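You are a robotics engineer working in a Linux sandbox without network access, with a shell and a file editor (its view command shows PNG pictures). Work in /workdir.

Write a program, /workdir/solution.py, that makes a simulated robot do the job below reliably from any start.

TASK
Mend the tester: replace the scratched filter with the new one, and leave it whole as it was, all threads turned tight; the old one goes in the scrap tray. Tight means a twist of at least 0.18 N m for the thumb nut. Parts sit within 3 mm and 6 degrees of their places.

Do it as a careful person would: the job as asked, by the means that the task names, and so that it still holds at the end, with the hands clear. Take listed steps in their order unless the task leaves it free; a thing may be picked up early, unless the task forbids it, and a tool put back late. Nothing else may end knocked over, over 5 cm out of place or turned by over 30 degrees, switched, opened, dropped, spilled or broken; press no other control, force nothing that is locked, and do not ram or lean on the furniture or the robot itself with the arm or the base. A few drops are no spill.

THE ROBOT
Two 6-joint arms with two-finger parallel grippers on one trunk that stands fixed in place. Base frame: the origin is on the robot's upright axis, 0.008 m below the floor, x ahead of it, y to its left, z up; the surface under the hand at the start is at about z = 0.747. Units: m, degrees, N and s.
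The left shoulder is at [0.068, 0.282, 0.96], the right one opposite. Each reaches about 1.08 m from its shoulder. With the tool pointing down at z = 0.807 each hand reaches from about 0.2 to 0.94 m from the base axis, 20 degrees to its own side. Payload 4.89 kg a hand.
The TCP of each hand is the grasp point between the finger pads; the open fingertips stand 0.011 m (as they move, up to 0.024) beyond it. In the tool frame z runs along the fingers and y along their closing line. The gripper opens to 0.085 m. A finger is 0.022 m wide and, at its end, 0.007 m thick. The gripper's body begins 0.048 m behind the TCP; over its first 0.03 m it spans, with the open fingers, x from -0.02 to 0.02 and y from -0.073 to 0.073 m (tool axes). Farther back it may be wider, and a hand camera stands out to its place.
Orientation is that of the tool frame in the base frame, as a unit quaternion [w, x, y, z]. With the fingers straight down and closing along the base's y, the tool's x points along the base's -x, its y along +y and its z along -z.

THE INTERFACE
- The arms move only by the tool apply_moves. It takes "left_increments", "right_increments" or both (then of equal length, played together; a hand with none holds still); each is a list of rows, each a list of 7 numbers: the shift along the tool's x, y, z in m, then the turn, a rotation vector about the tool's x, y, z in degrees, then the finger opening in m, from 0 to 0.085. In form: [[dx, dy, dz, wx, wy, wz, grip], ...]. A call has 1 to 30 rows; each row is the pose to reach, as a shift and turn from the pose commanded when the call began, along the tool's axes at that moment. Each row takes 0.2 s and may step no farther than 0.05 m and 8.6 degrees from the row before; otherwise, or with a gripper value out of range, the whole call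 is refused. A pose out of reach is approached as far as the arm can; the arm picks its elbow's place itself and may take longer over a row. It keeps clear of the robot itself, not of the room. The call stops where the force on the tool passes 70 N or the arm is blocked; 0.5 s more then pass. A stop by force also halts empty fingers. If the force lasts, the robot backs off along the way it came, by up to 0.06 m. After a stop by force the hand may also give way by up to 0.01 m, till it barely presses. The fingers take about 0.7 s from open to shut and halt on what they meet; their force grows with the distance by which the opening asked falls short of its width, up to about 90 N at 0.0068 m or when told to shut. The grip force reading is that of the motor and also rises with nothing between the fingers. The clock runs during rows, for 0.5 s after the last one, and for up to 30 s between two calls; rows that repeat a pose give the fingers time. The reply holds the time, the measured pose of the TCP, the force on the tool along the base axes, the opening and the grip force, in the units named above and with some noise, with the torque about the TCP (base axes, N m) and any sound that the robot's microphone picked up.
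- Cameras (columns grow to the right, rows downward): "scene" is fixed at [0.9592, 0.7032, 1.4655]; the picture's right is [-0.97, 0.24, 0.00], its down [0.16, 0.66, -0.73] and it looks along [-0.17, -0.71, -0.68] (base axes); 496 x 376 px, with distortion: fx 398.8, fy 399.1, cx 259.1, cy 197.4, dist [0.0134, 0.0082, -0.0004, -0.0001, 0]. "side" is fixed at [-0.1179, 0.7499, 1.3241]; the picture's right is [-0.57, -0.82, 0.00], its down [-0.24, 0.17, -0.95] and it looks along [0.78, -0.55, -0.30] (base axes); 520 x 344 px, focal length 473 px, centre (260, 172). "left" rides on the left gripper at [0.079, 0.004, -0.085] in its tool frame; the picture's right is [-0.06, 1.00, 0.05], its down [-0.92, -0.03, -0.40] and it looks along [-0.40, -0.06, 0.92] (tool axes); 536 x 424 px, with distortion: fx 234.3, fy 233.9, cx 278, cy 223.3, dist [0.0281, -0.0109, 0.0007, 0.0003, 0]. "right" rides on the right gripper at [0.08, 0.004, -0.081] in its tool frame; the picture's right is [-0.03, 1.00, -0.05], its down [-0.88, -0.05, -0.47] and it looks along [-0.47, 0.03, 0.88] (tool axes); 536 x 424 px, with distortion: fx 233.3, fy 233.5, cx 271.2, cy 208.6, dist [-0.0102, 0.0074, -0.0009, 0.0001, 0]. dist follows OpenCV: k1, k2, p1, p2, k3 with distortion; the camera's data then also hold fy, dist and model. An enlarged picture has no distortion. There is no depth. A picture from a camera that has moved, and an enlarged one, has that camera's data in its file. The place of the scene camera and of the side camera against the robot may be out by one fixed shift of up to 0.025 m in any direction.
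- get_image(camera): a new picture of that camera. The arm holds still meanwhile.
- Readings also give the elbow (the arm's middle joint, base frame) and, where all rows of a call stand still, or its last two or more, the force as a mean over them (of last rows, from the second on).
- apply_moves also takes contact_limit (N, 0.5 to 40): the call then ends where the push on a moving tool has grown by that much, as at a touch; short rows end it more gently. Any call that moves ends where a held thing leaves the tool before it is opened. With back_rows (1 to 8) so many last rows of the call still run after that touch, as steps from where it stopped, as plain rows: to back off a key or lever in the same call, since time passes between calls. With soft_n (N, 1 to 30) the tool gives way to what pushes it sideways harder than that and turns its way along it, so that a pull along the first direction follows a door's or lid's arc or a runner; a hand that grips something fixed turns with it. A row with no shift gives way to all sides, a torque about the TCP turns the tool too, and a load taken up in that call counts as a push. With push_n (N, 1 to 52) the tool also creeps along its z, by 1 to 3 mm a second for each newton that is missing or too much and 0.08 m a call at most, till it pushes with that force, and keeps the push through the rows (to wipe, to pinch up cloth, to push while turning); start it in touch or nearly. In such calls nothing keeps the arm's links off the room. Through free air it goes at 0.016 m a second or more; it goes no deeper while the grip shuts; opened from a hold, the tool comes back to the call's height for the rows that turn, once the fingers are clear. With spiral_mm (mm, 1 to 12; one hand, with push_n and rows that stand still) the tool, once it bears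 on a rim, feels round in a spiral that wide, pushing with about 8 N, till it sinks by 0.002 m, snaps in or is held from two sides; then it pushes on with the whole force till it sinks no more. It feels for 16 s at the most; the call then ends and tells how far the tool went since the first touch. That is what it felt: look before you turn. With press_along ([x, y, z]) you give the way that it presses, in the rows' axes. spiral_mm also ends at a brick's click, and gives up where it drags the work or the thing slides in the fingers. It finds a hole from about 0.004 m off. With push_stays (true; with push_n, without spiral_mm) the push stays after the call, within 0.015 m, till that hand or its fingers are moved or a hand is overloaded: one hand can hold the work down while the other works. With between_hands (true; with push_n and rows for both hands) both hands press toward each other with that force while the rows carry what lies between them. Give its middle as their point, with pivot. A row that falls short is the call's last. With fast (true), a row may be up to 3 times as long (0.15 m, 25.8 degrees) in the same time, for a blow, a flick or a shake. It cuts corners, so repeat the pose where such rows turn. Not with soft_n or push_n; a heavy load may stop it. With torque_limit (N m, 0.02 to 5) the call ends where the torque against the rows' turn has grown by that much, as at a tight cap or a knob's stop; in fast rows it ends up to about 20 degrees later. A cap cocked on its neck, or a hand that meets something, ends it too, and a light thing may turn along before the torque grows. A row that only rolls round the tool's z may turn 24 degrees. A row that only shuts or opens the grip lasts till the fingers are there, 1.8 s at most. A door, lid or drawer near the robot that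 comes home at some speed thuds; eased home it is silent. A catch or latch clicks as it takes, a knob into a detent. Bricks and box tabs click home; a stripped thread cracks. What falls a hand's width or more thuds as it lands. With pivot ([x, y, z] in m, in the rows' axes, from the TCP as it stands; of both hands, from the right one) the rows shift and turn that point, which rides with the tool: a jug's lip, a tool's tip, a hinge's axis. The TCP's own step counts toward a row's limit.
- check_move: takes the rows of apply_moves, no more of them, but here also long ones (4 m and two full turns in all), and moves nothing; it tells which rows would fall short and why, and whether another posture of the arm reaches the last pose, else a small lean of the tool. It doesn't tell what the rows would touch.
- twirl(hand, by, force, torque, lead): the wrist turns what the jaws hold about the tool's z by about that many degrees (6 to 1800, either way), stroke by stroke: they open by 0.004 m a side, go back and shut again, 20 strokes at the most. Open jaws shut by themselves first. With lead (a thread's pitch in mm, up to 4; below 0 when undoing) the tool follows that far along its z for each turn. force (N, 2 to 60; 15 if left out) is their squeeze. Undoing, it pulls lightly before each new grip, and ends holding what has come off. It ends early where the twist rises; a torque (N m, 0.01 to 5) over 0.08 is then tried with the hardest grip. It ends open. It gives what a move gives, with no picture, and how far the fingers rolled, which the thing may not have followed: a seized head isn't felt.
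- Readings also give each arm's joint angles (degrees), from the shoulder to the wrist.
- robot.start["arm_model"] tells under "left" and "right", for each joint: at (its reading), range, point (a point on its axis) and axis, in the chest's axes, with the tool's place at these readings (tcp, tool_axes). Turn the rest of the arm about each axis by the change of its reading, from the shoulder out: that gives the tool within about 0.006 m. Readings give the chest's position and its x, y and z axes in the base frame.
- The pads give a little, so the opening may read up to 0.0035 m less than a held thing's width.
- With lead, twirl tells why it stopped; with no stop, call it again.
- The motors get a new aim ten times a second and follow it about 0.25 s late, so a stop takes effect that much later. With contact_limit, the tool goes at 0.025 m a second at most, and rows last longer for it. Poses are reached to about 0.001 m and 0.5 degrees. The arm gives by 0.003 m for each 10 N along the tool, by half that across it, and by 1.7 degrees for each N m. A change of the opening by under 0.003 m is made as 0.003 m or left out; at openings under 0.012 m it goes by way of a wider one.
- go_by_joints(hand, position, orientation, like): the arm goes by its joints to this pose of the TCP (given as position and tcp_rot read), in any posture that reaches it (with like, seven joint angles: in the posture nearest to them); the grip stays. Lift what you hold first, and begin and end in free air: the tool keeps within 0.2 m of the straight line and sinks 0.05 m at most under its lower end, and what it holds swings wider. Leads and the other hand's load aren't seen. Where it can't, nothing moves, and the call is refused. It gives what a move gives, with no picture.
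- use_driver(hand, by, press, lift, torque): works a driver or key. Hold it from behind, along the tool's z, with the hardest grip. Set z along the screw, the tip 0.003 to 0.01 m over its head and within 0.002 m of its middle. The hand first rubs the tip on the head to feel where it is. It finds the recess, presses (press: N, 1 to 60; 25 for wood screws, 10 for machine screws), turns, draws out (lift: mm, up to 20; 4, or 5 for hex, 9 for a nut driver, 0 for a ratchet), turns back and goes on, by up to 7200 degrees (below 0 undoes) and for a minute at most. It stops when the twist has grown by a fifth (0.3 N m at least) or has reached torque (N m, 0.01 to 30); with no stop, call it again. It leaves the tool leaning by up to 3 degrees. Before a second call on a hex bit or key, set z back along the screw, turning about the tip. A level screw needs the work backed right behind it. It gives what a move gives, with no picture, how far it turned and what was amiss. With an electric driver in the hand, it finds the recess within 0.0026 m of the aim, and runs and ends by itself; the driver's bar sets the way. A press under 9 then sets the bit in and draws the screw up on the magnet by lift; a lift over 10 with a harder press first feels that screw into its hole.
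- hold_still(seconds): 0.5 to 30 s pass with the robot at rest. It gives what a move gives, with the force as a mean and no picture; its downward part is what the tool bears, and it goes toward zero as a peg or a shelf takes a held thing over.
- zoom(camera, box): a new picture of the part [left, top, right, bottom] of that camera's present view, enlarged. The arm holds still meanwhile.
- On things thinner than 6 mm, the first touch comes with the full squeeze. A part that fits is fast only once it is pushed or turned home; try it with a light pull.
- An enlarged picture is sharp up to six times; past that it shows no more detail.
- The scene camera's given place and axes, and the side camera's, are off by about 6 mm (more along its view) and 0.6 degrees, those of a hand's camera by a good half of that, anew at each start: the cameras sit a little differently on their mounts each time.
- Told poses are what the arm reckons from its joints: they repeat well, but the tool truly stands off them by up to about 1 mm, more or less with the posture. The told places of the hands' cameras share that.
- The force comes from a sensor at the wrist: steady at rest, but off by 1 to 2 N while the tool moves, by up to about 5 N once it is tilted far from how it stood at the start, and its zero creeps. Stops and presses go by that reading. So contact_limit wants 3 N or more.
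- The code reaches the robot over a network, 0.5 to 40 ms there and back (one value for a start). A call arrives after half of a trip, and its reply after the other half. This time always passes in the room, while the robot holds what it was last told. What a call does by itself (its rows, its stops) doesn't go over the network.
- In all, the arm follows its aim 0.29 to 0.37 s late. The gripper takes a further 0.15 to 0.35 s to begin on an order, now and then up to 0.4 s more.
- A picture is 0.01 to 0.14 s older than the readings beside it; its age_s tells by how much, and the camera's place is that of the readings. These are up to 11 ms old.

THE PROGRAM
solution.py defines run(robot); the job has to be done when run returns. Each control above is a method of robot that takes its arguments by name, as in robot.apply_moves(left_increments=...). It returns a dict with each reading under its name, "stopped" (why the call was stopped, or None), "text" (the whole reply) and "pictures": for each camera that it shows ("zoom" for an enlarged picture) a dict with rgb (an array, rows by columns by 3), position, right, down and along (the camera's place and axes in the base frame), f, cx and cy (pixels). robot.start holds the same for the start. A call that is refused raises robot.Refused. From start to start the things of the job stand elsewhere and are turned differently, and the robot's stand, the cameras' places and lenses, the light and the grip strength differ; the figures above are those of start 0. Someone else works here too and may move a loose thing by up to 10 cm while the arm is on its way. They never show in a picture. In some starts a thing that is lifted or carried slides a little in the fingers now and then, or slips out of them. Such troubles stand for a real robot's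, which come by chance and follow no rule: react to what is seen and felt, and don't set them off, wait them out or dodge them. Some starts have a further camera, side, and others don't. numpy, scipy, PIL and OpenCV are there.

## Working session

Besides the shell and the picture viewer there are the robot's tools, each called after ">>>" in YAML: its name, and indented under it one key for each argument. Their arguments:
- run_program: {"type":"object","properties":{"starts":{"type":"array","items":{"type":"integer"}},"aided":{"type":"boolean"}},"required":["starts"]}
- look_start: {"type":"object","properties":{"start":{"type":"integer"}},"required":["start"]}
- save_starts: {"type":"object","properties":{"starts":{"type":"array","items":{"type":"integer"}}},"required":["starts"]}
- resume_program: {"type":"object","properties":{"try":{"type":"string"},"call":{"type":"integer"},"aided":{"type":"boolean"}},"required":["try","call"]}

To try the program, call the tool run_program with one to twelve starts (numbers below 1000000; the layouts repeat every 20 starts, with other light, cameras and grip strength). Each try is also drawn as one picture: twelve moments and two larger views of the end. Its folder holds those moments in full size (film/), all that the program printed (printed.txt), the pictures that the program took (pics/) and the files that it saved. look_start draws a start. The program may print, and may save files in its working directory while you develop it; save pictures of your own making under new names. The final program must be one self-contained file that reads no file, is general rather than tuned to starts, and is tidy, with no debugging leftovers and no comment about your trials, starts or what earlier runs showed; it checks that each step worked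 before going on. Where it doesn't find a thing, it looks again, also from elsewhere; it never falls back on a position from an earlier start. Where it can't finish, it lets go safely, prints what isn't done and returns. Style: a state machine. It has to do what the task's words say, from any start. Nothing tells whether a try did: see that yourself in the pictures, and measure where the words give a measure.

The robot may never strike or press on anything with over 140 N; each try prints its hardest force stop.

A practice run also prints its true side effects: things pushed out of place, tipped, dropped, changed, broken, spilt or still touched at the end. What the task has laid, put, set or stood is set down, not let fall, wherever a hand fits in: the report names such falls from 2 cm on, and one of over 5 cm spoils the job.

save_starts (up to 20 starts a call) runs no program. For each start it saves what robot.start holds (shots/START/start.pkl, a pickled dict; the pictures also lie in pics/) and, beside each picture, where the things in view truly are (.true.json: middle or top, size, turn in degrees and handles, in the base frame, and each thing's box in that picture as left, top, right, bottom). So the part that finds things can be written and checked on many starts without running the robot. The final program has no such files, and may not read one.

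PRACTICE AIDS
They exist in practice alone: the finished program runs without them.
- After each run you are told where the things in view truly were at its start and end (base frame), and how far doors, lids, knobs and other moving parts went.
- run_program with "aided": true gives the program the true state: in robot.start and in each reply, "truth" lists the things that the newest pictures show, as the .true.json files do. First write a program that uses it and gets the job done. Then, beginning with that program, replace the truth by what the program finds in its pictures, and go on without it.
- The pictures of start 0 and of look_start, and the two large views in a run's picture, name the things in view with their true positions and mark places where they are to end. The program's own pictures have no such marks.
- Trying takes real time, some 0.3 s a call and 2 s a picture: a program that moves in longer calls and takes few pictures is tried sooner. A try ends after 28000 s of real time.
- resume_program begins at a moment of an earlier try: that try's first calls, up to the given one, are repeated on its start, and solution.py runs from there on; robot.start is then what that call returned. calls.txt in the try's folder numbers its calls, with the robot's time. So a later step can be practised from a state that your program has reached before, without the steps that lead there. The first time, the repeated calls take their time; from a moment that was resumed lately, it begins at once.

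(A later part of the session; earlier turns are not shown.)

```bash
cd /workdir && wc -l src/*.py && cat src/a_arm.py src/b_shapes.py
```

```text
  242 src/a_arm.py
  300 src/b_shapes.py
  281 src/c_vision.py
  115 src/d_hand.py
  230 src/e_bench.py
  152 src/f_plan.py
  509 src/g_job.py
 1829 total
"""Replace the scratched filter of the lens tester and put the tester together again."""
from contextlib import suppress
from dataclasses import dataclass, replace
from enum import Enum, auto
from functools import cached_property, lru_cache
from itertools import chain, islice, product

import cv2
import numpy as np
from scipy.spatial.transform import Rotation

MM = 0.001
UP = np.array([0.0, 0.0, 1.0])
FINGERS_DOWN = np.diag([-1.0, 1.0, -1.0])
FINGER_HALF_WIDTH = 11 * MM


# ---------------------------------------------------------------- geometry

def turn(vector):
    """Rotation matrix of a rotation vector in degrees."""
    return cv2.Rodrigues(np.radians(np.asarray(vector, float)))[0]


def turn_vector(matrix):
    return Rotation.from_matrix(matrix).as_rotvec(degrees=True)


def heading(degrees):
    return np.array([np.cos(np.radians(degrees)), np.sin(np.radians(degrees)), 0.0])


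def bearing(vector):
    return float(np.degrees(np.arctan2(vector[1], vector[0])))


def wrap(degrees, period=360.0):
    return (degrees + period / 2) % period - period / 2


def norm(vector):
    return float(np.linalg.norm(vector))


def unit(vectors):
    return vectors / np.maximum(np.linalg.norm(vectors, axis=-1, keepdims=True), 1e-12)


def swing(start, end):
    """The shortest rotation vector that takes one direction to another."""
    axis = np.cross(start, end)
    angle = np.degrees(np.arctan2(norm(axis), np.dot(start, end)))
    return (unit(axis) if norm(axis) > 1e-9 else heading(0)) * angle


class Pose:
    """A rigid placement: a position p and a rotation matrix R."""

    def __init__(self, p=(0, 0, 0), R=None):
        self.p = np.array(p, float)
        self.R = np.eye(3) if R is None else np.array(R, float)

    def __matmul__(self, other):
        return Pose(self.p + self.R @ other.p, self.R @ other.R)

    def __call__(self, points):
        return np.asarray(points, float) @ self.R.T + self.p

    def inverse(self):
        return Pose(-self.R.T @ self.p, self.R.T)

    def moved(self, shift):
        return Pose(self.p + shift, self.R)

    def raised(self, height):
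        return self.moved(UP * height)

    def at_height(self, z):
        return self.raised(z - self.p[2])

    @property
    def yaw(self):
        return bearing(self.R[:, 0])

    @property
    def tilt(self):
        return norm(swing(UP, self.R[:, 2]))


def level(position, yaw=0.0):
    return Pose(position, turn(UP * yaw))


def hand_axes(roll, lean=(0, 0, 0)):
    """Tool axes: fingers down, rolled about the vertical, then leant by a rotation vector."""
    return turn(lean) @ turn(UP * roll) @ FINGERS_DOWN


def fingertip(opening):
    """How far the fingertips stand beyond the TCP; they swing on an arc."""
    return float(np.sqrt(0.0575 ** 2 - (opening / 2 - 0.0057) ** 2) - 0.033)


# ---------------------------------------------------------------- the arms

class Trouble(Exception):
    """A step did not work; the state machine looks again and repeats it."""


class Link:
    """The robot, with its latest readings."""

    def __init__(self, robot):
        self.robot = robot
        self.readings = dict(robot.start)

    def call(self, control, **arguments):
        try:
            reply = getattr(self.robot, control)(**arguments)
        except self.robot.Refused as refusal:
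            raise Trouble(f"{control} was refused: {refusal}") from None
        self.readings.update(reply)
        return reply


class Arm:
    """One arm: what it can reach, and its moves."""

    OPEN = 0.085
    ROLL_LIMIT, LEAN_LIMIT = 168.0, 58.0

    def __init__(self, link, side):
        self.link, self.side = link, side
        self.sign = 1.0 if side == "left" else -1.0
        model = link.readings["arm_model"][side]
        points = np.array(model["point"])
        across = np.array(model["axis"][1])
        flat = points - np.outer(points @ across, across)
        self.shoulder = points[0] + link.readings["chest position"]
        self.length = norm(flat[3] - flat[1]) + norm(flat[4] - flat[3])
        self.wrist_link = norm(flat[6] - flat[5] - np.dot(flat[6] - flat[5], model["axis"][6]) * np.array(model["axis"][6]))
        self.side_offset = float((points[5] - points[0]) @ across)
        self.hand_length = abs(float((model["tcp"] - points[5]) @ model["axis"][6]))
        self.opening = self.OPEN
        self.aim = self.pose     # the commanded pose, from which rows are reckoned

    def reading(self, name):
        return self.link.readings[f"{self.side}_{name}"]

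    @property
    def pose(self):
        w, x, y, z = self.reading("tcp_rot")
        return Pose(self.reading("position"), Rotation.from_quat([x, y, z, w]).as_matrix())

    @property
    def width(self):
        return self.reading("width")

    @property
    def torque(self):
        return self.reading("ft_torque")[2]

    def arm_bearing(self, pose):
        """Direction of the arm's plane, and the wrist's distance and height in it."""
        wrist = pose.p - self.hand_length * pose.R[:, 2] - self.shoulder
        distance = np.sqrt(max(wrist[0] ** 2 + wrist[1] ** 2 - self.side_offset ** 2, 1e-6))
        return bearing(wrist) - np.degrees(np.arctan2(self.side_offset, distance)), distance, wrist[2]

    def slack(self, pose):
        """How much farther the arm could stretch at this pose; below zero it is out of reach."""
        direction, distance, height = self.arm_bearing(pose)
        outward = unit(np.array([-pose.R[2, 2], pose.R[:, 2] @ heading(direction)]))
        return self.length - norm(np.array([distance, height]) - self.wrist_link * outward)

    def posture(self, pose):
        """The pose's roll against the arm's plane, and its lean."""
        lean = swing(-UP, pose.R[:, 2])
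        roll = bearing((turn(-lean) @ pose.R @ FINGERS_DOWN)[:, 0])
        return wrap(roll - self.arm_bearing(pose)[0]), lean

    def reaches(self, pose, spare=3 * MM):
        roll, lean = self.posture(pose)
        return norm(lean) < self.LEAN_LIMIT and abs(roll) <= self.ROLL_LIMIT + 1 and self.slack(pose) > spare

    def sweep(self, sense):
        """How far the wrist can still roll clockwise (sense 1) or back (-1)."""
        return sense * self.ROLL_LIMIT + self.posture(self.aim)[0]

    def play(self, rows, **options):
        """Play rows of shift and turn; returns why the arm stopped short, or None."""
        rows = [[float(value) for value in row] + [float(self.opening)] for row in rows]
        stopped = self.link.call("apply_moves", **{f"{self.side}_increments": rows}, **options)["stopped"]
        self.aim = self.pose if stopped else self.aim @ Pose(rows[-1][:3], turn(rows[-1][3:6]))
        return stopped

    def within_reach(self, pose, spare=3 * MM):
        """The pose, drawn back toward the shoulder as far as it takes."""
        for _ in range(6):
            pose = pose.moved(-heading(self.arm_bearing(pose)[0]) * 1.1 * max(spare - self.slack(pose), 0.0))
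        return pose

    def line(self, start, goal, step, degrees=7.5):
        """Poses along a straight line that ease in and out and never pass the wrist's stops."""
        one, two = (np.r_[pose.p, self.posture(pose)[0] + self.arm_bearing(pose)[0], self.posture(pose)[1]]
                    for pose in (start, goal))
        rows = max(norm((two - one)[:3]) / step, norm((two - one)[3:]) / degrees)
        speed = np.ones(int(np.ceil(rows + 1.0)) if rows > 0.5 else 1)
        speed[[0, -1]] = 0.5
        points = one + np.outer(np.cumsum(speed) / speed.sum(), two - one)
        return [Pose(point[:3], hand_axes(point[3], point[4:])) for point in points]

    def move(self, goal, step=0.04, rest=0, **options):
        """Go straight to the pose; returns why the arm stopped short, or None."""
        path = self.line(self.aim, goal, step) + [goal] * rest
        for first in range(0, len(path), 30):
            steps = [self.aim.inverse() @ pose for pose in path[first:first + 30]]
            stopped = self.play([np.r_[s.p, turn_vector(s.R)] for s in steps], **options)
            if stopped:
                return stopped
        if norm(self.reading("contact_force")) < 3.0:
            error = self.aim.inverse() @ self.pose
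            share = 0.25 if norm(error.p) < 3 * MM else 1.0
            self.aim = self.aim @ Pose(share * error.p, turn(share * turn_vector(error.R)))
        return None

    def push(self, distance):
        """Shift along the tool's axis and come to rest; against something, each mm makes about 3 N."""
        return self.play([[0, 0, distance, 0, 0, 0]] * 2)

    def roll(self, degrees, pitch=0.0, step=23.5, **options):
        """Roll about the tool's axis (clockwise from behind), advancing along it by the pitch for each turn."""
        count = max(int(np.ceil(abs(degrees) / step)), 1)
        return self.play(np.outer(np.arange(1, count + 1) / count, [0, 0, pitch * degrees / 360, 0, 0, degrees]), **options)

    def grip(self, opening):
        self.opening = float(np.clip(opening, 0.0, self.OPEN))
        return self.play([np.zeros(6)])

    def feel(self, rows=3):
        """The mean force on the tool at rest."""
        self.play([np.zeros(6)] * rows)
        return np.array(self.reading("mean force"))


# ---------------------------------------------------------------- shapes

@dataclass
class Solid:
    """An upright box (half sizes a, b) or, without b, a cylinder of radius a; in mm."""
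    paint: str
    z0: float
    z1: float
    a: float
    b: float = None
    x: float = 0.0
    y: float = 0.0
    chamfer: float = 0.0

    def outline(self, spacing, fewest=28):
        """Points round the footprint and their outward normals."""
        if self.b is None:
            angles = np.linspace(0, 2 * np.pi, max(fewest, int(9 * self.a / spacing)), endpoint=False)
            normals = np.c_[np.cos(angles), np.sin(angles)]
            return normals * self.a + [self.x, self.y], normals
        points, normals = [], []
        for normal, length in (((1, 0), self.b), ((-1, 0), self.b), ((0, 1), self.a), ((0, -1), self.a)):
            count = max(2, int(2 * length / spacing))
            along = (2 * np.arange(count) + 1) / count - 1
            points.append((normal + np.outer(along, normal[::-1])) * [self.a, self.b])
            normals.append(np.tile(normal, (count, 1)))
        return np.vstack(points) + [self.x, self.y], np.vstack(normals).astype(float)

    @cached_property
    def hull(self):
        """Points all over the outside, to measure clearances with."""
        ring, _ = self.outline(max(9.0, self.a / 10) if self.b else 18.0, 16)
        if self.b:
            ring = np.vstack([ring, [(self.x + i * self.a, self.y + k * self.b) for i in (-1, 1) for k in (-1, 1)]])
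        return np.vstack([lifted(ring, z) for z in np.linspace(self.z0, self.z1, 2 + int((self.z1 - self.z0) / 20))])

    @cached_property
    def cores(self):
        """Plain solids that block the sight as this one does."""
        cut = self.chamfer
        return [replace(self, z0=self.z0 + cut, z1=self.z1 - cut), replace(self, a=self.a - 1.6 * cut)] if cut else [self]

    def beside(self, points):
        """Signed distance from the footprint."""
        x, y = points[..., 0] - self.x, points[..., 1] - self.y
        if self.b is None:
            return np.hypot(x, y) - self.a
        return corner_distance(np.abs(x) - self.a, np.abs(y) - self.b)

    def distance(self, points):
        return corner_distance(self.beside(points), np.maximum(self.z0 - points[..., 2], points[..., 2] - self.z1))

    def crossing(self, eye, rays, skin):
        """Where the rays enter and leave the solid, as shares of their length."""
        enter, leave = np.zeros(len(rays)), np.ones(len(rays))
        slabs = [(2, self.z0, self.z1)]
        if self.b is None:
            offset = eye[:2] - [self.x, self.y]
            square = np.maximum((rays[:, :2] ** 2).sum(1), 1e-9)
            middle = -(rays[:, :2] @ offset) / square
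            half = np.sqrt(np.maximum(middle ** 2 - (offset @ offset - (self.a - skin) ** 2) / square, 0))
            enter, leave = np.maximum(enter, middle - half), np.minimum(leave, middle + half)
        else:
            slabs += [(0, self.x - self.a, self.x + self.a), (1, self.y - self.b, self.y + self.b)]
        for axis, low, high in slabs:
            along = np.where(np.abs(rays[:, axis]) < 1e-9, 1e-9, rays[:, axis])
            one, two = (low + skin - eye[axis]) / along, (high - skin - eye[axis]) / along
            enter, leave = np.maximum(enter, np.minimum(one, two)), np.minimum(leave, np.maximum(one, two))
        return enter, leave


def corner_distance(one, two):
    return np.hypot(np.maximum(one, 0), np.maximum(two, 0)) + np.minimum(np.maximum(one, two), 0)


def lifted(points, z):
    return np.c_[points, np.full(len(points), float(z))]


class Shape:
    """Solids less holes, with points along its edges and on its faces."""

    def __init__(self, solids, holes=(), spacing=2.0, rough=0.15):
        self.solids, self.holes = list(solids), list(holes)
        self.spacing, self.rough = spacing, rough     # between its edge points; by which its true edges may be off
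        self.round = all(solid.b is None for solid in self.solids)
        self.height = max(solid.z1 for solid in self.solids)
        self.reversible = all(solid.z0 + solid.z1 == self.height for solid in self.solids)
        self.slop = (2.5 if self.round else 5) * MM                 # how coarsely it may be looked for,
        self.yaws = [0] if self.round else np.arange(-90, 90, 5)    # and in which turns

    def distance(self, points):
        return np.min([solid.distance(points) for solid in self.solids], axis=0)

    def contains(self, points):
        inside = self.distance(points) < 0
        for hole in self.holes:
            inside &= hole.distance(points) > 0
        return inside

    @cached_property
    def rims(self):
        """The level edges: points, tangents, and the way from each to the foot of its wall."""
        points, tangents, walls = [], [], []
        for solid in self.solids + self.holes:
            outline, normals = solid.outline(self.spacing)
            for z, inward in ((solid.z0, UP), (solid.z1, -UP)):
                ring, out = lifted(outline, z), lifted(normals, 0)
                filled = sum(self.contains(ring + 0.2 * (i * out + k * UP)).astype(int) for i in (-1, 1) for k in (-1, 1))
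                edge = filled % 2 == 1
                points.append(ring[edge] + inward * solid.chamfer)
                tangents.append(np.cross(UP, out)[edge])
                walls.append(np.tile(UP * (solid.z0 - z), (edge.sum(), 1)))
        return np.vstack(points), np.vstack(tangents), np.vstack(walls)

    def edges(self, eye):
        """Points and tangents: the rims, the upright edges, and the cylinders' outlines as the eye sees them."""
        rims, tangents, _ = self.rims
        points = [rims]
        for solid in self.solids:
            offset = eye[:2] - [solid.x, solid.y]
            if solid.b is not None:
                feet = [(i * solid.a, k * solid.b) for i in (-1, 1) for k in (-1, 1)]
            elif norm(offset) > 1.5 * solid.a:
                spread = np.degrees(np.arccos(solid.a / norm(offset)))
                feet = [heading(bearing(offset) + side * spread)[:2] * solid.a for side in (-1, 1)]
            else:
                continue
            heights = np.arange(solid.z0 + 1.5, solid.z1 - 1.4, self.spacing)
            points += [np.outer(heights, UP) + [solid.x + x, solid.y + y, 0] for x, y in feet]
        points = np.vstack(points)
        return points, np.vstack([tangents, np.tile(UP, (len(points) - len(rims), 1))])

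    @cached_property
    def faces(self):
        """Points on the faces, away from their edges, and the paint of each."""
        points, paints = [], []
        for solid in self.solids:
            outline, _ = solid.outline(3 * self.spacing, 4)
            middle = np.array([solid.x, solid.y])
            rings = [lifted(middle + (outline - middle) * share, z) for share in (0.3, 0.6, 0.9) for z in (solid.z0, solid.z1)]
            rings += [lifted(outline, z) for z in np.arange(solid.z0 + 3, solid.z1 - 2, 10)]
            found = np.vstack(rings)
            for hole in self.holes:
                found = found[(hole.beside(found) > 1.0) | (found[:, 2] < hole.z0) | (found[:, 2] > hole.z1)]
            points.append(found)
            paints += [solid.paint] * len(found)
        return np.vstack(points), np.array(paints)

    @cached_property
    def hull(self):
        return np.vstack([solid.hull for solid in self.solids])

    def hides(self, eye, points, skin):
        rays = points - eye
        hidden = np.zeros(len(points), bool)
        for core in (core for solid in self.solids for core in solid.cores):
            enter, leave = core.crossing(eye, rays, skin)
            hit = leave > enter
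            for hole in self.holes if hit.any() else ():
                hit &= np.maximum(*(hole.distance(eye + rays * t[:, None]) for t in (enter, leave))) > max(skin, 0)
            hidden |= hit
        return hidden


@dataclass(eq=False)
class Body:
    """A thing in the room: a shape, placed and scaled."""
    name: str
    shape: Shape
    pose: Pose
    scale: float = 1.0
    skin: float = 0.12     # how deep, in mm, a ray may graze it and still pass

    @property
    def mm(self):
        return self.scale * MM

    @property
    def middle(self):
        return self.place(UP * self.shape.height / 2)

    @property
    def hull(self):
        return self.place(self.shape.hull)

    @property
    def top(self):
        return self.hull[:, 2].max()

    @property
    def bottom(self):
        return self.hull[:, 2].min()

    def place(self, points):
        return self.pose(np.asarray(points, float) * self.mm)

    def local(self, points):
        return (points - self.pose.p) @ self.pose.R / self.mm

    def distance(self, points):
        return self.shape.distance(self.local(points)) * self.mm

    def at(self, pose):
        return replace(self, pose=pose)

    def turned(self, R):
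        """Turned about its middle."""
        return self.at(Pose(self.middle + R @ (self.pose.p - self.middle), R @ self.pose.R))

    def resting(self, spot, yaw=0.0, tilt=0.0):
        """Tipped over by so many degrees, with its middle above a spot on the ground."""
        body = self.at(level(spot)).turned(turn(UP * yaw) @ turn([0, tilt, 0]))
        return body.at(body.pose.raised(spot[2] - body.bottom))

    def offset(self, other):
        """How far it is shifted, and how far turned, against the other."""
        return norm(self.middle - other.middle), norm(turn_vector(self.pose.R.T @ other.pose.R))

    def reversed(self):
        return self.turned(turn(self.pose.R[:, 1] * 180))

    def twins(self):
        """The poses that cannot be told from its own, leaving out those that stand it on its head."""
        ends = [self, self.reversed()] if self.shape.reversible and self.pose.tilt > 60 else [self]
        return [end.pose @ level((0, 0, 0), yaw) for end in ends for yaw in (range(0, 360, 15) if self.shape.round else (0,))]

    def plain_pose(self):
        """Of the poses that look alike, the upright one with its y axis level; a tilt too small to measure is dropped."""
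        body = self.reversed() if self.shape.reversible and self.pose.tilt > 90 else self
        axis, tilt = body.pose.R[:, 2], body.pose.tilt
        if abs(wrap(tilt, 90)) < (3.5 if self.shape.round else 1.0):
            tilt -= wrap(tilt, 90)
        R = turn(UP * bearing(axis)) @ turn([0, tilt, 0])
        return body.turned(R @ body.pose.R.T if self.shape.round else turn(swing(axis, R[:, 2]))).pose


def gaps(mover, obstacles):
    """The distances from a body to each solid of the obstacles."""
    hull, found = mover.hull, []
    for obstacle in obstacles:
        points = obstacle.local(hull)
        for solid in obstacle.shape.solids:
            gap = solid.distance(points).min() * obstacle.mm
            if gap < 0.03 and solid.a < 100:
                gap = min(gap, mover.distance(obstacle.place(solid.hull)).min())
            found.append(gap)
    return np.array(found)


# The kit's proportions, in mm for studs 120 mm apart; its true size is measured at each start.
STUD, STUD_TOP, EYEPIECE_RIM = 60.0, 128.0, 22.7
BLOCK_TOP, POCKET_FLOOR, STAGE_SEAT, TUBE_SEAT, BRIDGE_SEAT, NUT_SEAT = 36.0, 32.3, 44.6, 52.7, 108.0, 116.0
BOARD_THICKNESS, RAIL_HEIGHT, TRAY_FLOOR = 11.0, 10.0, 4.0
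MAT_LENGTH, MAT_WIDTH, RAILS = 356.5, 126.5, (-187.0, -277.0)


def at_studs(solid):
    return [replace(solid, x=x) for x in (-STUD, STUD)]


BASE = Shape([Solid("white", 0, BLOCK_TOP, 80, 45), *at_studs(Solid("metal", BLOCK_TOP, STAGE_SEAT, 9)),
              *at_studs(Solid("metal", STAGE_SEAT, STUD_TOP, 4, chamfer=1))],
             [Solid("", POCKET_FLOOR, BLOCK_TOP, 26.5)], spacing=2.5)
NEW_FILTER, OLD_FILTER = (Shape([Solid("black", 0, 12, 26, chamfer=1), Solid(glass, 4, 8, 20.9)],
                                [Solid("", 8.1, 12, 21.1), Solid("", 0, 3.9, 21.1)]) for glass in ("black", "brass"))
STAGE = Shape([Solid("blue", 0, 8, 75, 28)], [Solid("", 0, 8, 21.2), *at_studs(Solid("", 0, 8, 5))], spacing=2.5)
TUBE = Shape([Solid("metal", 0, 55, 9)], [Solid("", 0, 55, 5)], spacing=1.5)
BRIDGE = Shape([Solid("black", 0, 8, 75, 28), Solid("metal", 8, 20, 25)],
               [Solid("", 0, 20, 20.4), *at_studs(Solid("", 0, 8, 5))], spacing=2.5)
NUT = Shape([Solid("brass", 4.8, 15, 13.5), Solid("brass", 0, 4.8, 8)], [Solid("", 0, 15, 4.2)], spacing=1.5)
TRAY = Shape([Solid("red", 0, TRAY_FLOOR, 48, 48),
              *(Solid("red", TRAY_FLOOR, 21, 1.5, 48, x=side) for side in (-46.5, 46.5)),
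              *(Solid("red", TRAY_FLOOR, 21, 45, 1.5, y=side) for side in (-46.5, 46.5))], spacing=4.0, rough=1.3)
MAT = Shape([Solid("green", -BOARD_THICKNESS, 0, MAT_LENGTH, MAT_WIDTH)], spacing=8.0, rough=1.0)
BOARD = Shape([*MAT.solids,
               *(Solid("white", 0, RAIL_HEIGHT, 5, 95, x=x, y=-4) for x in RAILS),
               *(Solid("white", 0, 15, 3.7, x=x, y=-81) for x in (-40, 40))], spacing=8.0, rough=1.0)
TABLE = Shape([Solid("", -30, -BOARD_THICKNESS, 900, 900)])
LEAFLET = Shape([Solid("", 0, 320, MAT_LENGTH, 20, y=20)])


@lru_cache(maxsize=None)
def hand_shape(opening, camera=True):
    """The gripper with its camera and wrist in the tool's frame, for an opening in mm."""
    tip, half = fingertip(opening * MM) / MM, opening / 2

    def pair(z0, z1, a, inner, outer):
        return [Solid("", z0, z1, a, (outer - inner) / 2, y=side * (outer + inner) / 2) for side in (-1, 1)]

    return Shape([*pair(tip - 38, tip, 11, half, half + 7.5),
                  *pair(tip - 38, tip - 5, 8, half + 7.5, half + 15),
                  *pair(tip - 60, tip - 36, 19.5, half - 6, half + 32),
                  Solid("", -95, -58, 19.5, max(63.0, half + 31)),
                  *pair(-58, tip - 60, 19.5, max(half - 22, 4), max(56.0, half + 32)),
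                  Solid("", -290, -86, 42),
                  Solid("", -165, -100, 14, 24, x=-52),
                  *[Solid("", -130, -86, 34, 24, x=74)] * camera])
```

```bash
cd /workdir && cat src/c_vision.py src/d_hand.py
```

```text
# ---------------------------------------------------------------- seeing

def ramp(values, low, high):
    return np.clip((values - low) / (high - low), 0, 1)


class View:
    """A picture without distortion, its camera, its edges and its paints."""

    BINS = 12

    def __init__(self, picture, mount=None, near=()):
        self.picture = picture
        self.near = list(near)     # the hand, where it was for this picture
        self.told = Pose(picture["position"], Rotation.from_matrix(
            np.column_stack([picture[axis] for axis in ("right", "down", "along")])).as_matrix())
        self.camera = self.told @ (mount or Pose())
        self.f = float(picture["f"])
        self.centre = np.array([picture["cx"], picture["cy"]]) - 0.5
        rgb = np.ascontiguousarray(picture["rgb"]).astype(np.float32)
        if "dist" in picture:
            ideal = np.array([[self.f, 0, self.centre[0]], [0, self.f, self.centre[1]], [0, 0, 1]])
            real = ideal.copy()
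            real[1, 1] = picture["fy"]
            maps = cv2.initUndistortRectifyMap(real, np.array(picture["dist"], float), None, ideal,
                                               rgb.shape[1::-1], cv2.CV_32FC1)
            rgb = cv2.remap(rgb, *maps, cv2.INTER_LINEAR, borderMode=cv2.BORDER_REPLICATE)
        self.rgb = rgb
        self.size = np.array(rgb.shape[1::-1])
        smooth = cv2.GaussianBlur(np.log(rgb + 25), (0, 0), 0.9)
        self.slopes = [cv2.Sobel(smooth, cv2.CV_32F, *order, scale=1 / 8) for order in ((1, 0), (0, 1))]
        self.widened = {}
        self.faint = max(2.6 * float(np.median(np.linalg.norm(self.slopes[0], axis=2))), 0.012)

    def project(self, points, camera=None):
        camera = camera or self.camera
        seen = (points - camera.p) @ camera.R
        return self.f * seen[..., :2] / np.maximum(seen[..., 2:], 0.01) + self.centre

    def frames(self, pixels, margin=3):
        return np.all((pixels > margin) & (pixels < self.size - 1 - margin), axis=-1)

    def pixels_per_metre(self, point):
        return self.f / max((point - self.camera.p) @ self.camera.R[:, 2], 0.03)

    def shows(self, points, body, others):
        """Which points of the body are in the picture and not hidden."""
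        shown = self.frames(self.project(points))
        for other, skin in [(body, 0.12), *((other, other.skin) for other in others)]:
            if other is not None and shown.any():
                shown[shown] = ~other.shape.hides(other.local(self.camera.p), other.local(points[shown]), skin)
        return shown

    def edges_of(self, body, others):
        """The body's edges that this view can show: points and tangents in the body's frame."""
        rims, _, walls = body.shape.rims
        points, tangents = body.shape.edges(body.local(self.camera.p))
        shown = self.shows(body.place(points), body, others)
        feet = body.place(rims + walls)
        wall = np.linalg.norm(self.project(feet) - self.project(body.place(rims)), axis=1)
        shown[:len(rims)] &= ~((wall > 0.01) & (wall < 4) & self.shows(feet, body, []))
        return points[shown], tangents[shown]

    def without(self, bodies):
        """This view, less the edges that the bodies account for."""
        rest = View(self.picture, self.told.inverse() @ self.camera, self.near)
        kept = np.ones(self.rgb.shape[:2], np.uint8)
        for body in bodies:
            points, tangents = self.edges_of(body, [other for other in bodies if other is not body])
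            ends = [self.project(body.place(points + side * body.shape.spacing * tangents)) for side in (-0.5, 0.5)]
            thickness = 2 + (1 + body.shape.rough) * MM * self.pixels_per_metre(body.middle)
            cv2.polylines(kept, list(np.rint(np.stack(ends, 1)).astype(np.int32)), False, 0, int(round(thickness)))
        rest.slopes = [slope * kept[..., None] for slope in rest.slopes]
        return rest

    def normals(self, points, tangents):
        along = unit(self.project(points + tangents * 0.1 * MM) - self.project(points))
        return along[..., ::-1] * [-1, 1]

    def crossings(self, pixels, normals, reach):
        """Edges met along each normal: their offsets, and their weights (zero where there is none)."""
        steps = np.arange(-reach - 1, reach + 2)
        at = (pixels[:, None] + normals[:, None] * steps[:, None]).astype(np.float32)
        du, dv = (cv2.remap(slope, at[..., 0], at[..., 1], cv2.INTER_LINEAR) for slope in self.slopes)
        nu, nv = normals[:, 0, None, None], normals[:, 1, None, None]
        across, along = np.linalg.norm(du * nu + dv * nv, axis=2), np.linalg.norm(du * nv - dv * nu, axis=2)
        before, here, after = across[:, :-2], across[:, 1:-1], across[:, 2:]
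        peak = (here > before) & (here >= after) & (here > self.faint) & (here > 1.7 * along[:, 1:-1])
        offsets = steps[1:-1] + np.clip(0.5 * (before - after) / np.minimum(before - 2 * here + after, -1e-9), -0.5, 0.5)
        return offsets, peak * here / (here + 3 * self.faint)

    @cached_property
    def edge_maps(self):
        """Edge strength from 0 to 1, for each direction of the normal."""
        du, dv = self.slopes
        uu, uv, vv = (du * du).sum(2), (du * dv).sum(2), (dv * dv).sum(2)
        strength = np.maximum(np.sqrt(np.hypot(uu - vv, 2 * uv)) - self.faint, 0)
        strength *= (strength / np.maximum(cv2.dilate(strength, np.ones((3, 3))), 1e-6)) ** 6
        angle = 0.5 * np.arctan2(2 * uv, uu - vv)
        return [(strength / (strength + 2 * self.faint) * np.cos(angle - np.pi * k / self.BINS) ** 16).astype(np.float32)
                for k in range(self.BINS)]

    def near_edges(self, slop):
        """The edge maps, widened so that they forgive a miss of so many pixels."""
        slop = int(np.clip(round(slop), 1, 20))
        if slop not in self.widened:
            brush = cv2.getStructuringElement(cv2.MORPH_ELLIPSE, (2 * slop + 1,) * 2)
            self.widened[slop] = np.array([cv2.GaussianBlur(cv2.dilate(edges, brush), (0, 0), slop / 2)
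                                           for edges in self.edge_maps], np.float16)
        return self.widened[slop]

    @cached_property
    def paints(self):
        """For each paint, how much each pixel looks like it, from 0 to 1."""
        red, green, blue = np.moveaxis(np.log(cv2.GaussianBlur(self.rgb, (0, 0), 1.2) + 8), 2, 0)
        warm, cool = red - green, blue - green
        light = (red + green + blue) / 3
        light = light - np.percentile(light, 75)
        grey = ramp(np.abs(warm), 0.32, 0.2) * ramp(np.abs(cool + 0.05), 0.5, 0.3)
        glint = 0.8 * ramp(np.exp(np.minimum(red, green)), 230, 250)
        return {"green": ramp(warm, 0.02, -0.12) * ramp(cool, -0.02, -0.12),
                "blue": ramp(blue - red, 0.2, 0.4) * ramp(cool, 0.0, 0.12),
                "red": ramp(warm, 0.42, 0.65),
                "brass": np.maximum(ramp(cool, -0.2, -0.5) * ramp(warm, -0.2, -0.05) * ramp(warm, 0.75, 0.55), glint),
                "black": ramp(light, -0.1, -0.6) * ramp(np.abs(warm), 0.5, 0.3),
                "white": grey * ramp(light, -0.8, -0.2),
                "metal": 0.6 + 0.4 * grey}

    def lookup(self, image, pixels, *layer):
        u, v = np.moveaxis(np.clip(np.rint(pixels), 0, self.size - 1).astype(int), -1, 0)
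        return image[(*layer, v, u)] * self.frames(pixels, 0)


@dataclass
class Match:
    """How well a body fits the pictures."""
    body: Body
    edges: float = 0.0     # share of its visible edges that the pictures show
    paint: float = 0.0     # share of its visible faces that have the right colour
    seen: float = 0.0      # share of its edges that nothing else hides

    @property
    def score(self):
        return self.edges * (0.5 + 0.5 * self.paint) * min(1.0, 0.4 + self.seen)

    @property
    def good(self):
        return self.edges > 0.42 and self.paint > max(0.3, 1 - self.edges) and self.seen > 0.2


def judge(body, views, others):
    hits, colours, free = [], [], 0
    for view in views:
        blocking = others + view.near
        points, tangents = view.edges_of(body, blocking)
        rims = body.shape.rims[0]
        free = max(free, len(points) / max((~body.shape.hides(body.local(view.camera.p), rims, 0.12)).sum(), 1))
        if len(points):
            world = body.place(points)
            offsets, weights = view.crossings(view.project(world), view.normals(world, tangents @ body.pose.R.T), 3)
            within = 0.8 + body.shape.rough * MM * view.pixels_per_metre(body.middle)
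            hits.append(((weights > 0) & (np.abs(offsets) < within)).any(1))
        faces, paints = body.shape.faces
        shown = view.shows(body.place(faces), body, blocking)
        colours += [view.lookup(view.paints[paint], view.project(body.place(faces[shown & (paints == paint)])))
                    for paint in set(paints[shown])]
    if not hits or not colours:
        return Match(body)
    return Match(body, float(np.concatenate(hits).mean()), float(np.concatenate(colours).mean()), min(float(free), 1.0))


def fit(build, spread, views, others, capture=1.5 * MM):
    """Fit a model to the edges in the pictures.

    build(x) gives the bodies and a correction of the cameras for the parameters x, which are
    expected within spread of zero. Returns the best x.
    """
    axes = np.diag(spread)[np.flatnonzero(spread)]
    x = np.zeros(len(axes))
    for width in (capture, capture / 2, capture / 4, 0.0, 0.0):
        bodies, mount = build(x @ axes)
        nudged = [build(x @ axes + 1e-3 * axis) for axis in axes]
        rows = []
        for view in views:
            for i, body in enumerate(bodies):
                points, tangents = view.edges_of(body, bodies[:i] + bodies[i + 1:] + others + view.near)
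                if not len(points):
                    continue
                pixels = view.project(body.place(points), view.camera @ mount)
                normals = view.normals(body.place(points), tangents @ body.pose.R.T)
                sigma = max(max(width, body.shape.rough * MM) * view.pixels_per_metre(body.middle), 0.9)
                slope = [((view.project(b[i].place(points), view.camera @ m) - pixels) * normals).sum(1) for b, m in nudged]
                rows.append((np.array(slope).T * 1e3, *view.crossings(pixels, normals, int(3 * sigma) + 2), sigma))
        step = np.zeros(len(x))
        for _ in range(6):
            normal, pull = np.eye(len(x)), -x
            for slope, offsets, weights, sigma in rows:
                odds = weights * np.exp(-0.5 * ((offsets - (slope @ step)[:, None]) / sigma) ** 2)
                total = odds.sum(1)
                aim = (odds * offsets).sum(1) / np.maximum(total, 1e-12)
                weight = total / (total + 0.3) / (2 * sigma) ** 2
                normal = normal + slope.T @ (slope * weight[:, None])
                pull = pull + slope.T @ (aim * weight)
            step = np.linalg.solve(normal, pull)
        x = x + step
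    return x @ axes


def nudge(body, x):
    """The body shifted by x[:3] and turned about its middle by x[3:6]."""
    return body.at(body.pose.moved(x[:3])).turned(turn(x[3:6]))


def refine(body, views, others, spread, capture=1.5 * MM):
    x = fit(lambda x: ([nudge(body, x)], Pose()), spread, views, others, capture)
    return judge(nudge(body, x), views, others)


def samples(bodies, eye, count):
    """Some of what the eye sees of the bodies: points on edges, their tangents, points on faces, their paints."""
    def seen(points):
        return ~np.any([body.shape.hides(body.local(eye), body.local(points), body.skin) for body in bodies], axis=0)

    def thinned(most, points, values):
        points, values = np.concatenate(points), np.concatenate(values)
        picks = np.flatnonzero(seen(points))
        picks = picks[np.linspace(0, len(picks) - 1, min(most, len(picks))).astype(int)]
        return points[picks], values[picks]

    edges, faces = [], []
    for body in bodies:
        points, tangents = body.shape.edges(body.local(eye))
        edges.append((body.place(points), tangents @ body.pose.R.T))
        faces.append((body.place(body.shape.faces[0]), body.shape.faces[1]))
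    return *thinned(count, *zip(*edges)), *thinned(count // 4, *zip(*faces))


def rate(bodies, views, shifts, yaws, slop, keep=4, count=100):
    """The likeliest placements of the bodies, shifted and turned as one: their scores and motions.

    Turned bodies are judged by what is seen of them from straight above.
    """
    origin = bodies[0].pose.p
    turns = np.array([turn(UP * yaw) for yaw in yaws])
    shift_of, turn_of = (grid.ravel() for grid in np.meshgrid(np.arange(len(shifts)), np.arange(len(yaws))))

    def placed(points, chosen):
        return ((points - origin) @ turns.transpose(0, 2, 1))[turn_of[chosen]] + (origin + shifts[shift_of[chosen]])[:, None]

    sampled = [(view, *samples(bodies, view.camera.p if len(yaws) == 1 else origin + 5 * UP, count)) for view in views]
    colour = np.zeros(len(shift_of))
    for chunk in np.array_split(np.arange(len(colour)), 1 + len(colour) // 20000):
        for view, _, _, faces, paints in sampled:
            for paint in set(paints):
                pixels = view.project(placed(faces[paints == paint], chunk))
                colour[chunk] += view.lookup(view.paints[paint], pixels).sum(1) / len(paints)
    chosen = np.argsort(-colour)[:30000]
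    score = 0.5 * colour[chosen]
    for view, edges, tangents, _, _ in sampled:
        maps = view.near_edges(slop * view.pixels_per_metre(origin + shifts.mean(0)))
        for chunk in np.array_split(np.arange(len(chosen)), 1 + len(chosen) // 4000):
            pixels = view.project(placed(edges, chosen[chunk]))
            along = view.project(placed(edges + tangents * MM, chosen[chunk])) - pixels
            layer = np.rint(np.arctan2(along[..., 0], -along[..., 1]) / np.pi * View.BINS).astype(int) % View.BINS
            score[chunk] += view.lookup(maps, pixels, layer).mean(1)
    found = []
    while len(found) < keep and score.max() > 0:
        best = chosen[np.argmax(score)]
        R = turns[turn_of[best]]
        found.append((score.max(), Pose(origin + shifts[shift_of[best]] - R @ origin, R)))
        close = np.linalg.norm(shifts[shift_of[chosen]] - shifts[shift_of[best]], axis=1) < 5 * slop
        score[close & (np.abs(wrap(np.array(yaws)[turn_of[chosen]] - yaws[turn_of[best]])) < 15)] = 0
    return found


def disc(radius, step):
    """A grid of level shifts within a radius."""
    ticks = np.arange(-int(radius / step), int(radius / step) + 1) * step
    return np.array([(x, y, 0) for x in ticks for y in ticks if np.hypot(x, y) <= radius])


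# ---------------------------------------------------------------- the hands

GAP = 4 * MM                                    # between an open finger and the part
LIGHT, FIRM, HARD = 4 * MM, 5.5 * MM, 9 * MM    # by which the opening asked falls short of the part's width
TOUCH = 3.0                                     # N


class Hand(Arm):
    """An arm with its camera and the part that it holds."""

    def __init__(self, link, side):
        super().__init__(link, side)
        self.mount, self.calibrated = Pose(), False     # how the camera truly sits, against its told place
        self.load, self.hold = None, None               # the held part, and its pose in the tool's frame
        self.unloaded = 0.0                             # the upward force that the sensor reads with nothing held
        self.first_view = self.view(link.readings["pictures"][side])
        self.bracket = self.pose.inverse() @ self.first_view.told
        self.home = Pose([0.40, self.sign * 0.39, 1.08], FINGERS_DOWN)

    def view(self, picture):
        return View(picture, self.mount, [Body("hand", hand_shape(round(self.width / MM), False), self.pose, skin=-2)])

    def look(self, *bodies):
        """A new picture: the part of the view that frames the bodies or, without any, the whole view."""
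        if self.load:
            self.load.pose = self.pose @ self.hold
        if bodies:
            size, points = self.first_view.size, np.vstack([body.hull for body in bodies])
            pixels = np.clip(self.first_view.project(points, self.pose @ self.bracket @ self.mount), 0, size)
            low, high = pixels.min(0) - 14, pixels.max(0) + 14
            share = max(((high - low) / size).max(), 0.2)
            if share < 0.85:
                corner = np.clip((low + high - size * share) / 2, 0, size * (1 - share))
                box = [int(edge) for edge in np.r_[corner, corner + size * share]]
                return self.view(self.link.call("zoom", camera=self.side, box=box)["pictures"]["zoom"])
        return self.view(self.link.call("get_image", camera=self.side)["pictures"][self.side])

    def bodies(self, pose):
        """The hand and its load as they would stand at this pose."""
        hand = Body("hand", hand_shape(round(self.width / MM)), pose)
        return [hand, self.load.at(pose @ self.hold)] if self.load else [hand]

    def above(self, pose, z):
        """The pose, shifted so that the lowest point of the hand and its load lies at the level z."""
        return pose.raised(z - min(body.bottom for body in self.bodies(pose)))

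    def grips(self, part):
        return max(part.width - 4 * MM, self.opening + 1 * MM) < self.width < part.width + 2 * MM

    def clasp(self, part, squeeze):
        self.grip(part.width - squeeze)
        if not self.grips(part):
            raise Trouble(f"the {part.name} is not between the fingers")

    def unclasp(self, part):
        self.grip(part.width + 2 * GAP)

    def regrip(self, degrees, squeeze):
        """Open, roll round the load, and take it again."""
        self.unclasp(self.load)
        self.roll(degrees)
        self.clasp(self.load, squeeze)

    def burden(self):
        """How hard the load pulls the hand down."""
        return self.unloaded - self.feel()[2]

    def held_back(self):
        """Whether the load stays fast under a light pull."""
        self.push(-1.8 * MM)
        fast = self.burden() > 2.0
        if fast:
            self.push(1.8 * MM)
        return fast

    def lower(self, goal, step=1 * MM):
        """Feel the way to the pose; returns whether something was touched."""
        stopped = self.move(goal, step, contact_limit=TOUCH if step < 2 * MM else 1.6 * TOUCH)
        if self.load and not self.grips(self.load):
            raise Trouble(f"the {self.load.name} slipped out")
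        return bool(stopped)

    def sink(self, pose, stages):
        """Go down over the pose till something is touched; each stage is a level and the step with which to reach it."""
        for z, step in stages:
            if z < self.pose.p[2] and self.lower(pose.at_height(z), step):
                break

    def load_has_slid(self):
        """Look whether the load has slid along the pads or turned on them; if so, take on the new hold."""
        part, tool = self.load, self.pose
        expected = part.at(tool @ self.hold)
        views = [self.look(expected, part.at(expected.pose.moved(8 * MM * tool.R[:, 2])))]

        def fitted(x, z, pitch):
            def build(more):
                slide = more + [x * MM, 0, z * MM, 0, pitch, 0]
                return [nudge(expected, np.r_[tool.R @ slide[:3], tool.R @ slide[3:]])], Pose()

            spread = [1 * MM, 0.2 * MM, 2 * MM, 0, 2, 0]
            return judge(build(fit(build, spread, views, [], 1.2 * MM))[0][0], views, [])

        match = fitted(0, 0, 0)
        if match.edges < 0.7:
            rivals = [fitted(*slide) for slide in product((-3, 0, 3), (-3, 0, 3, 6, 9), (-7, 0, 7))]
            rival = max(rivals, key=lambda rival: rival.edges - 10 * norm(rival.body.middle - expected.middle))
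            match = rival if rival.edges > match.edges + 0.15 else match
        shift, angle = match.body.offset(expected)
        note("hold", part.name, ((match.body.middle - expected.middle) @ tool.R * 1e3).round(1), round(angle, 1), round(match.edges, 2))
        slid = match.edges > 0.5 and (shift > 2.5 * MM or angle > 2.0)
        if slid:
            self.hold = tool.inverse() @ match.body.pose
        return slid
```

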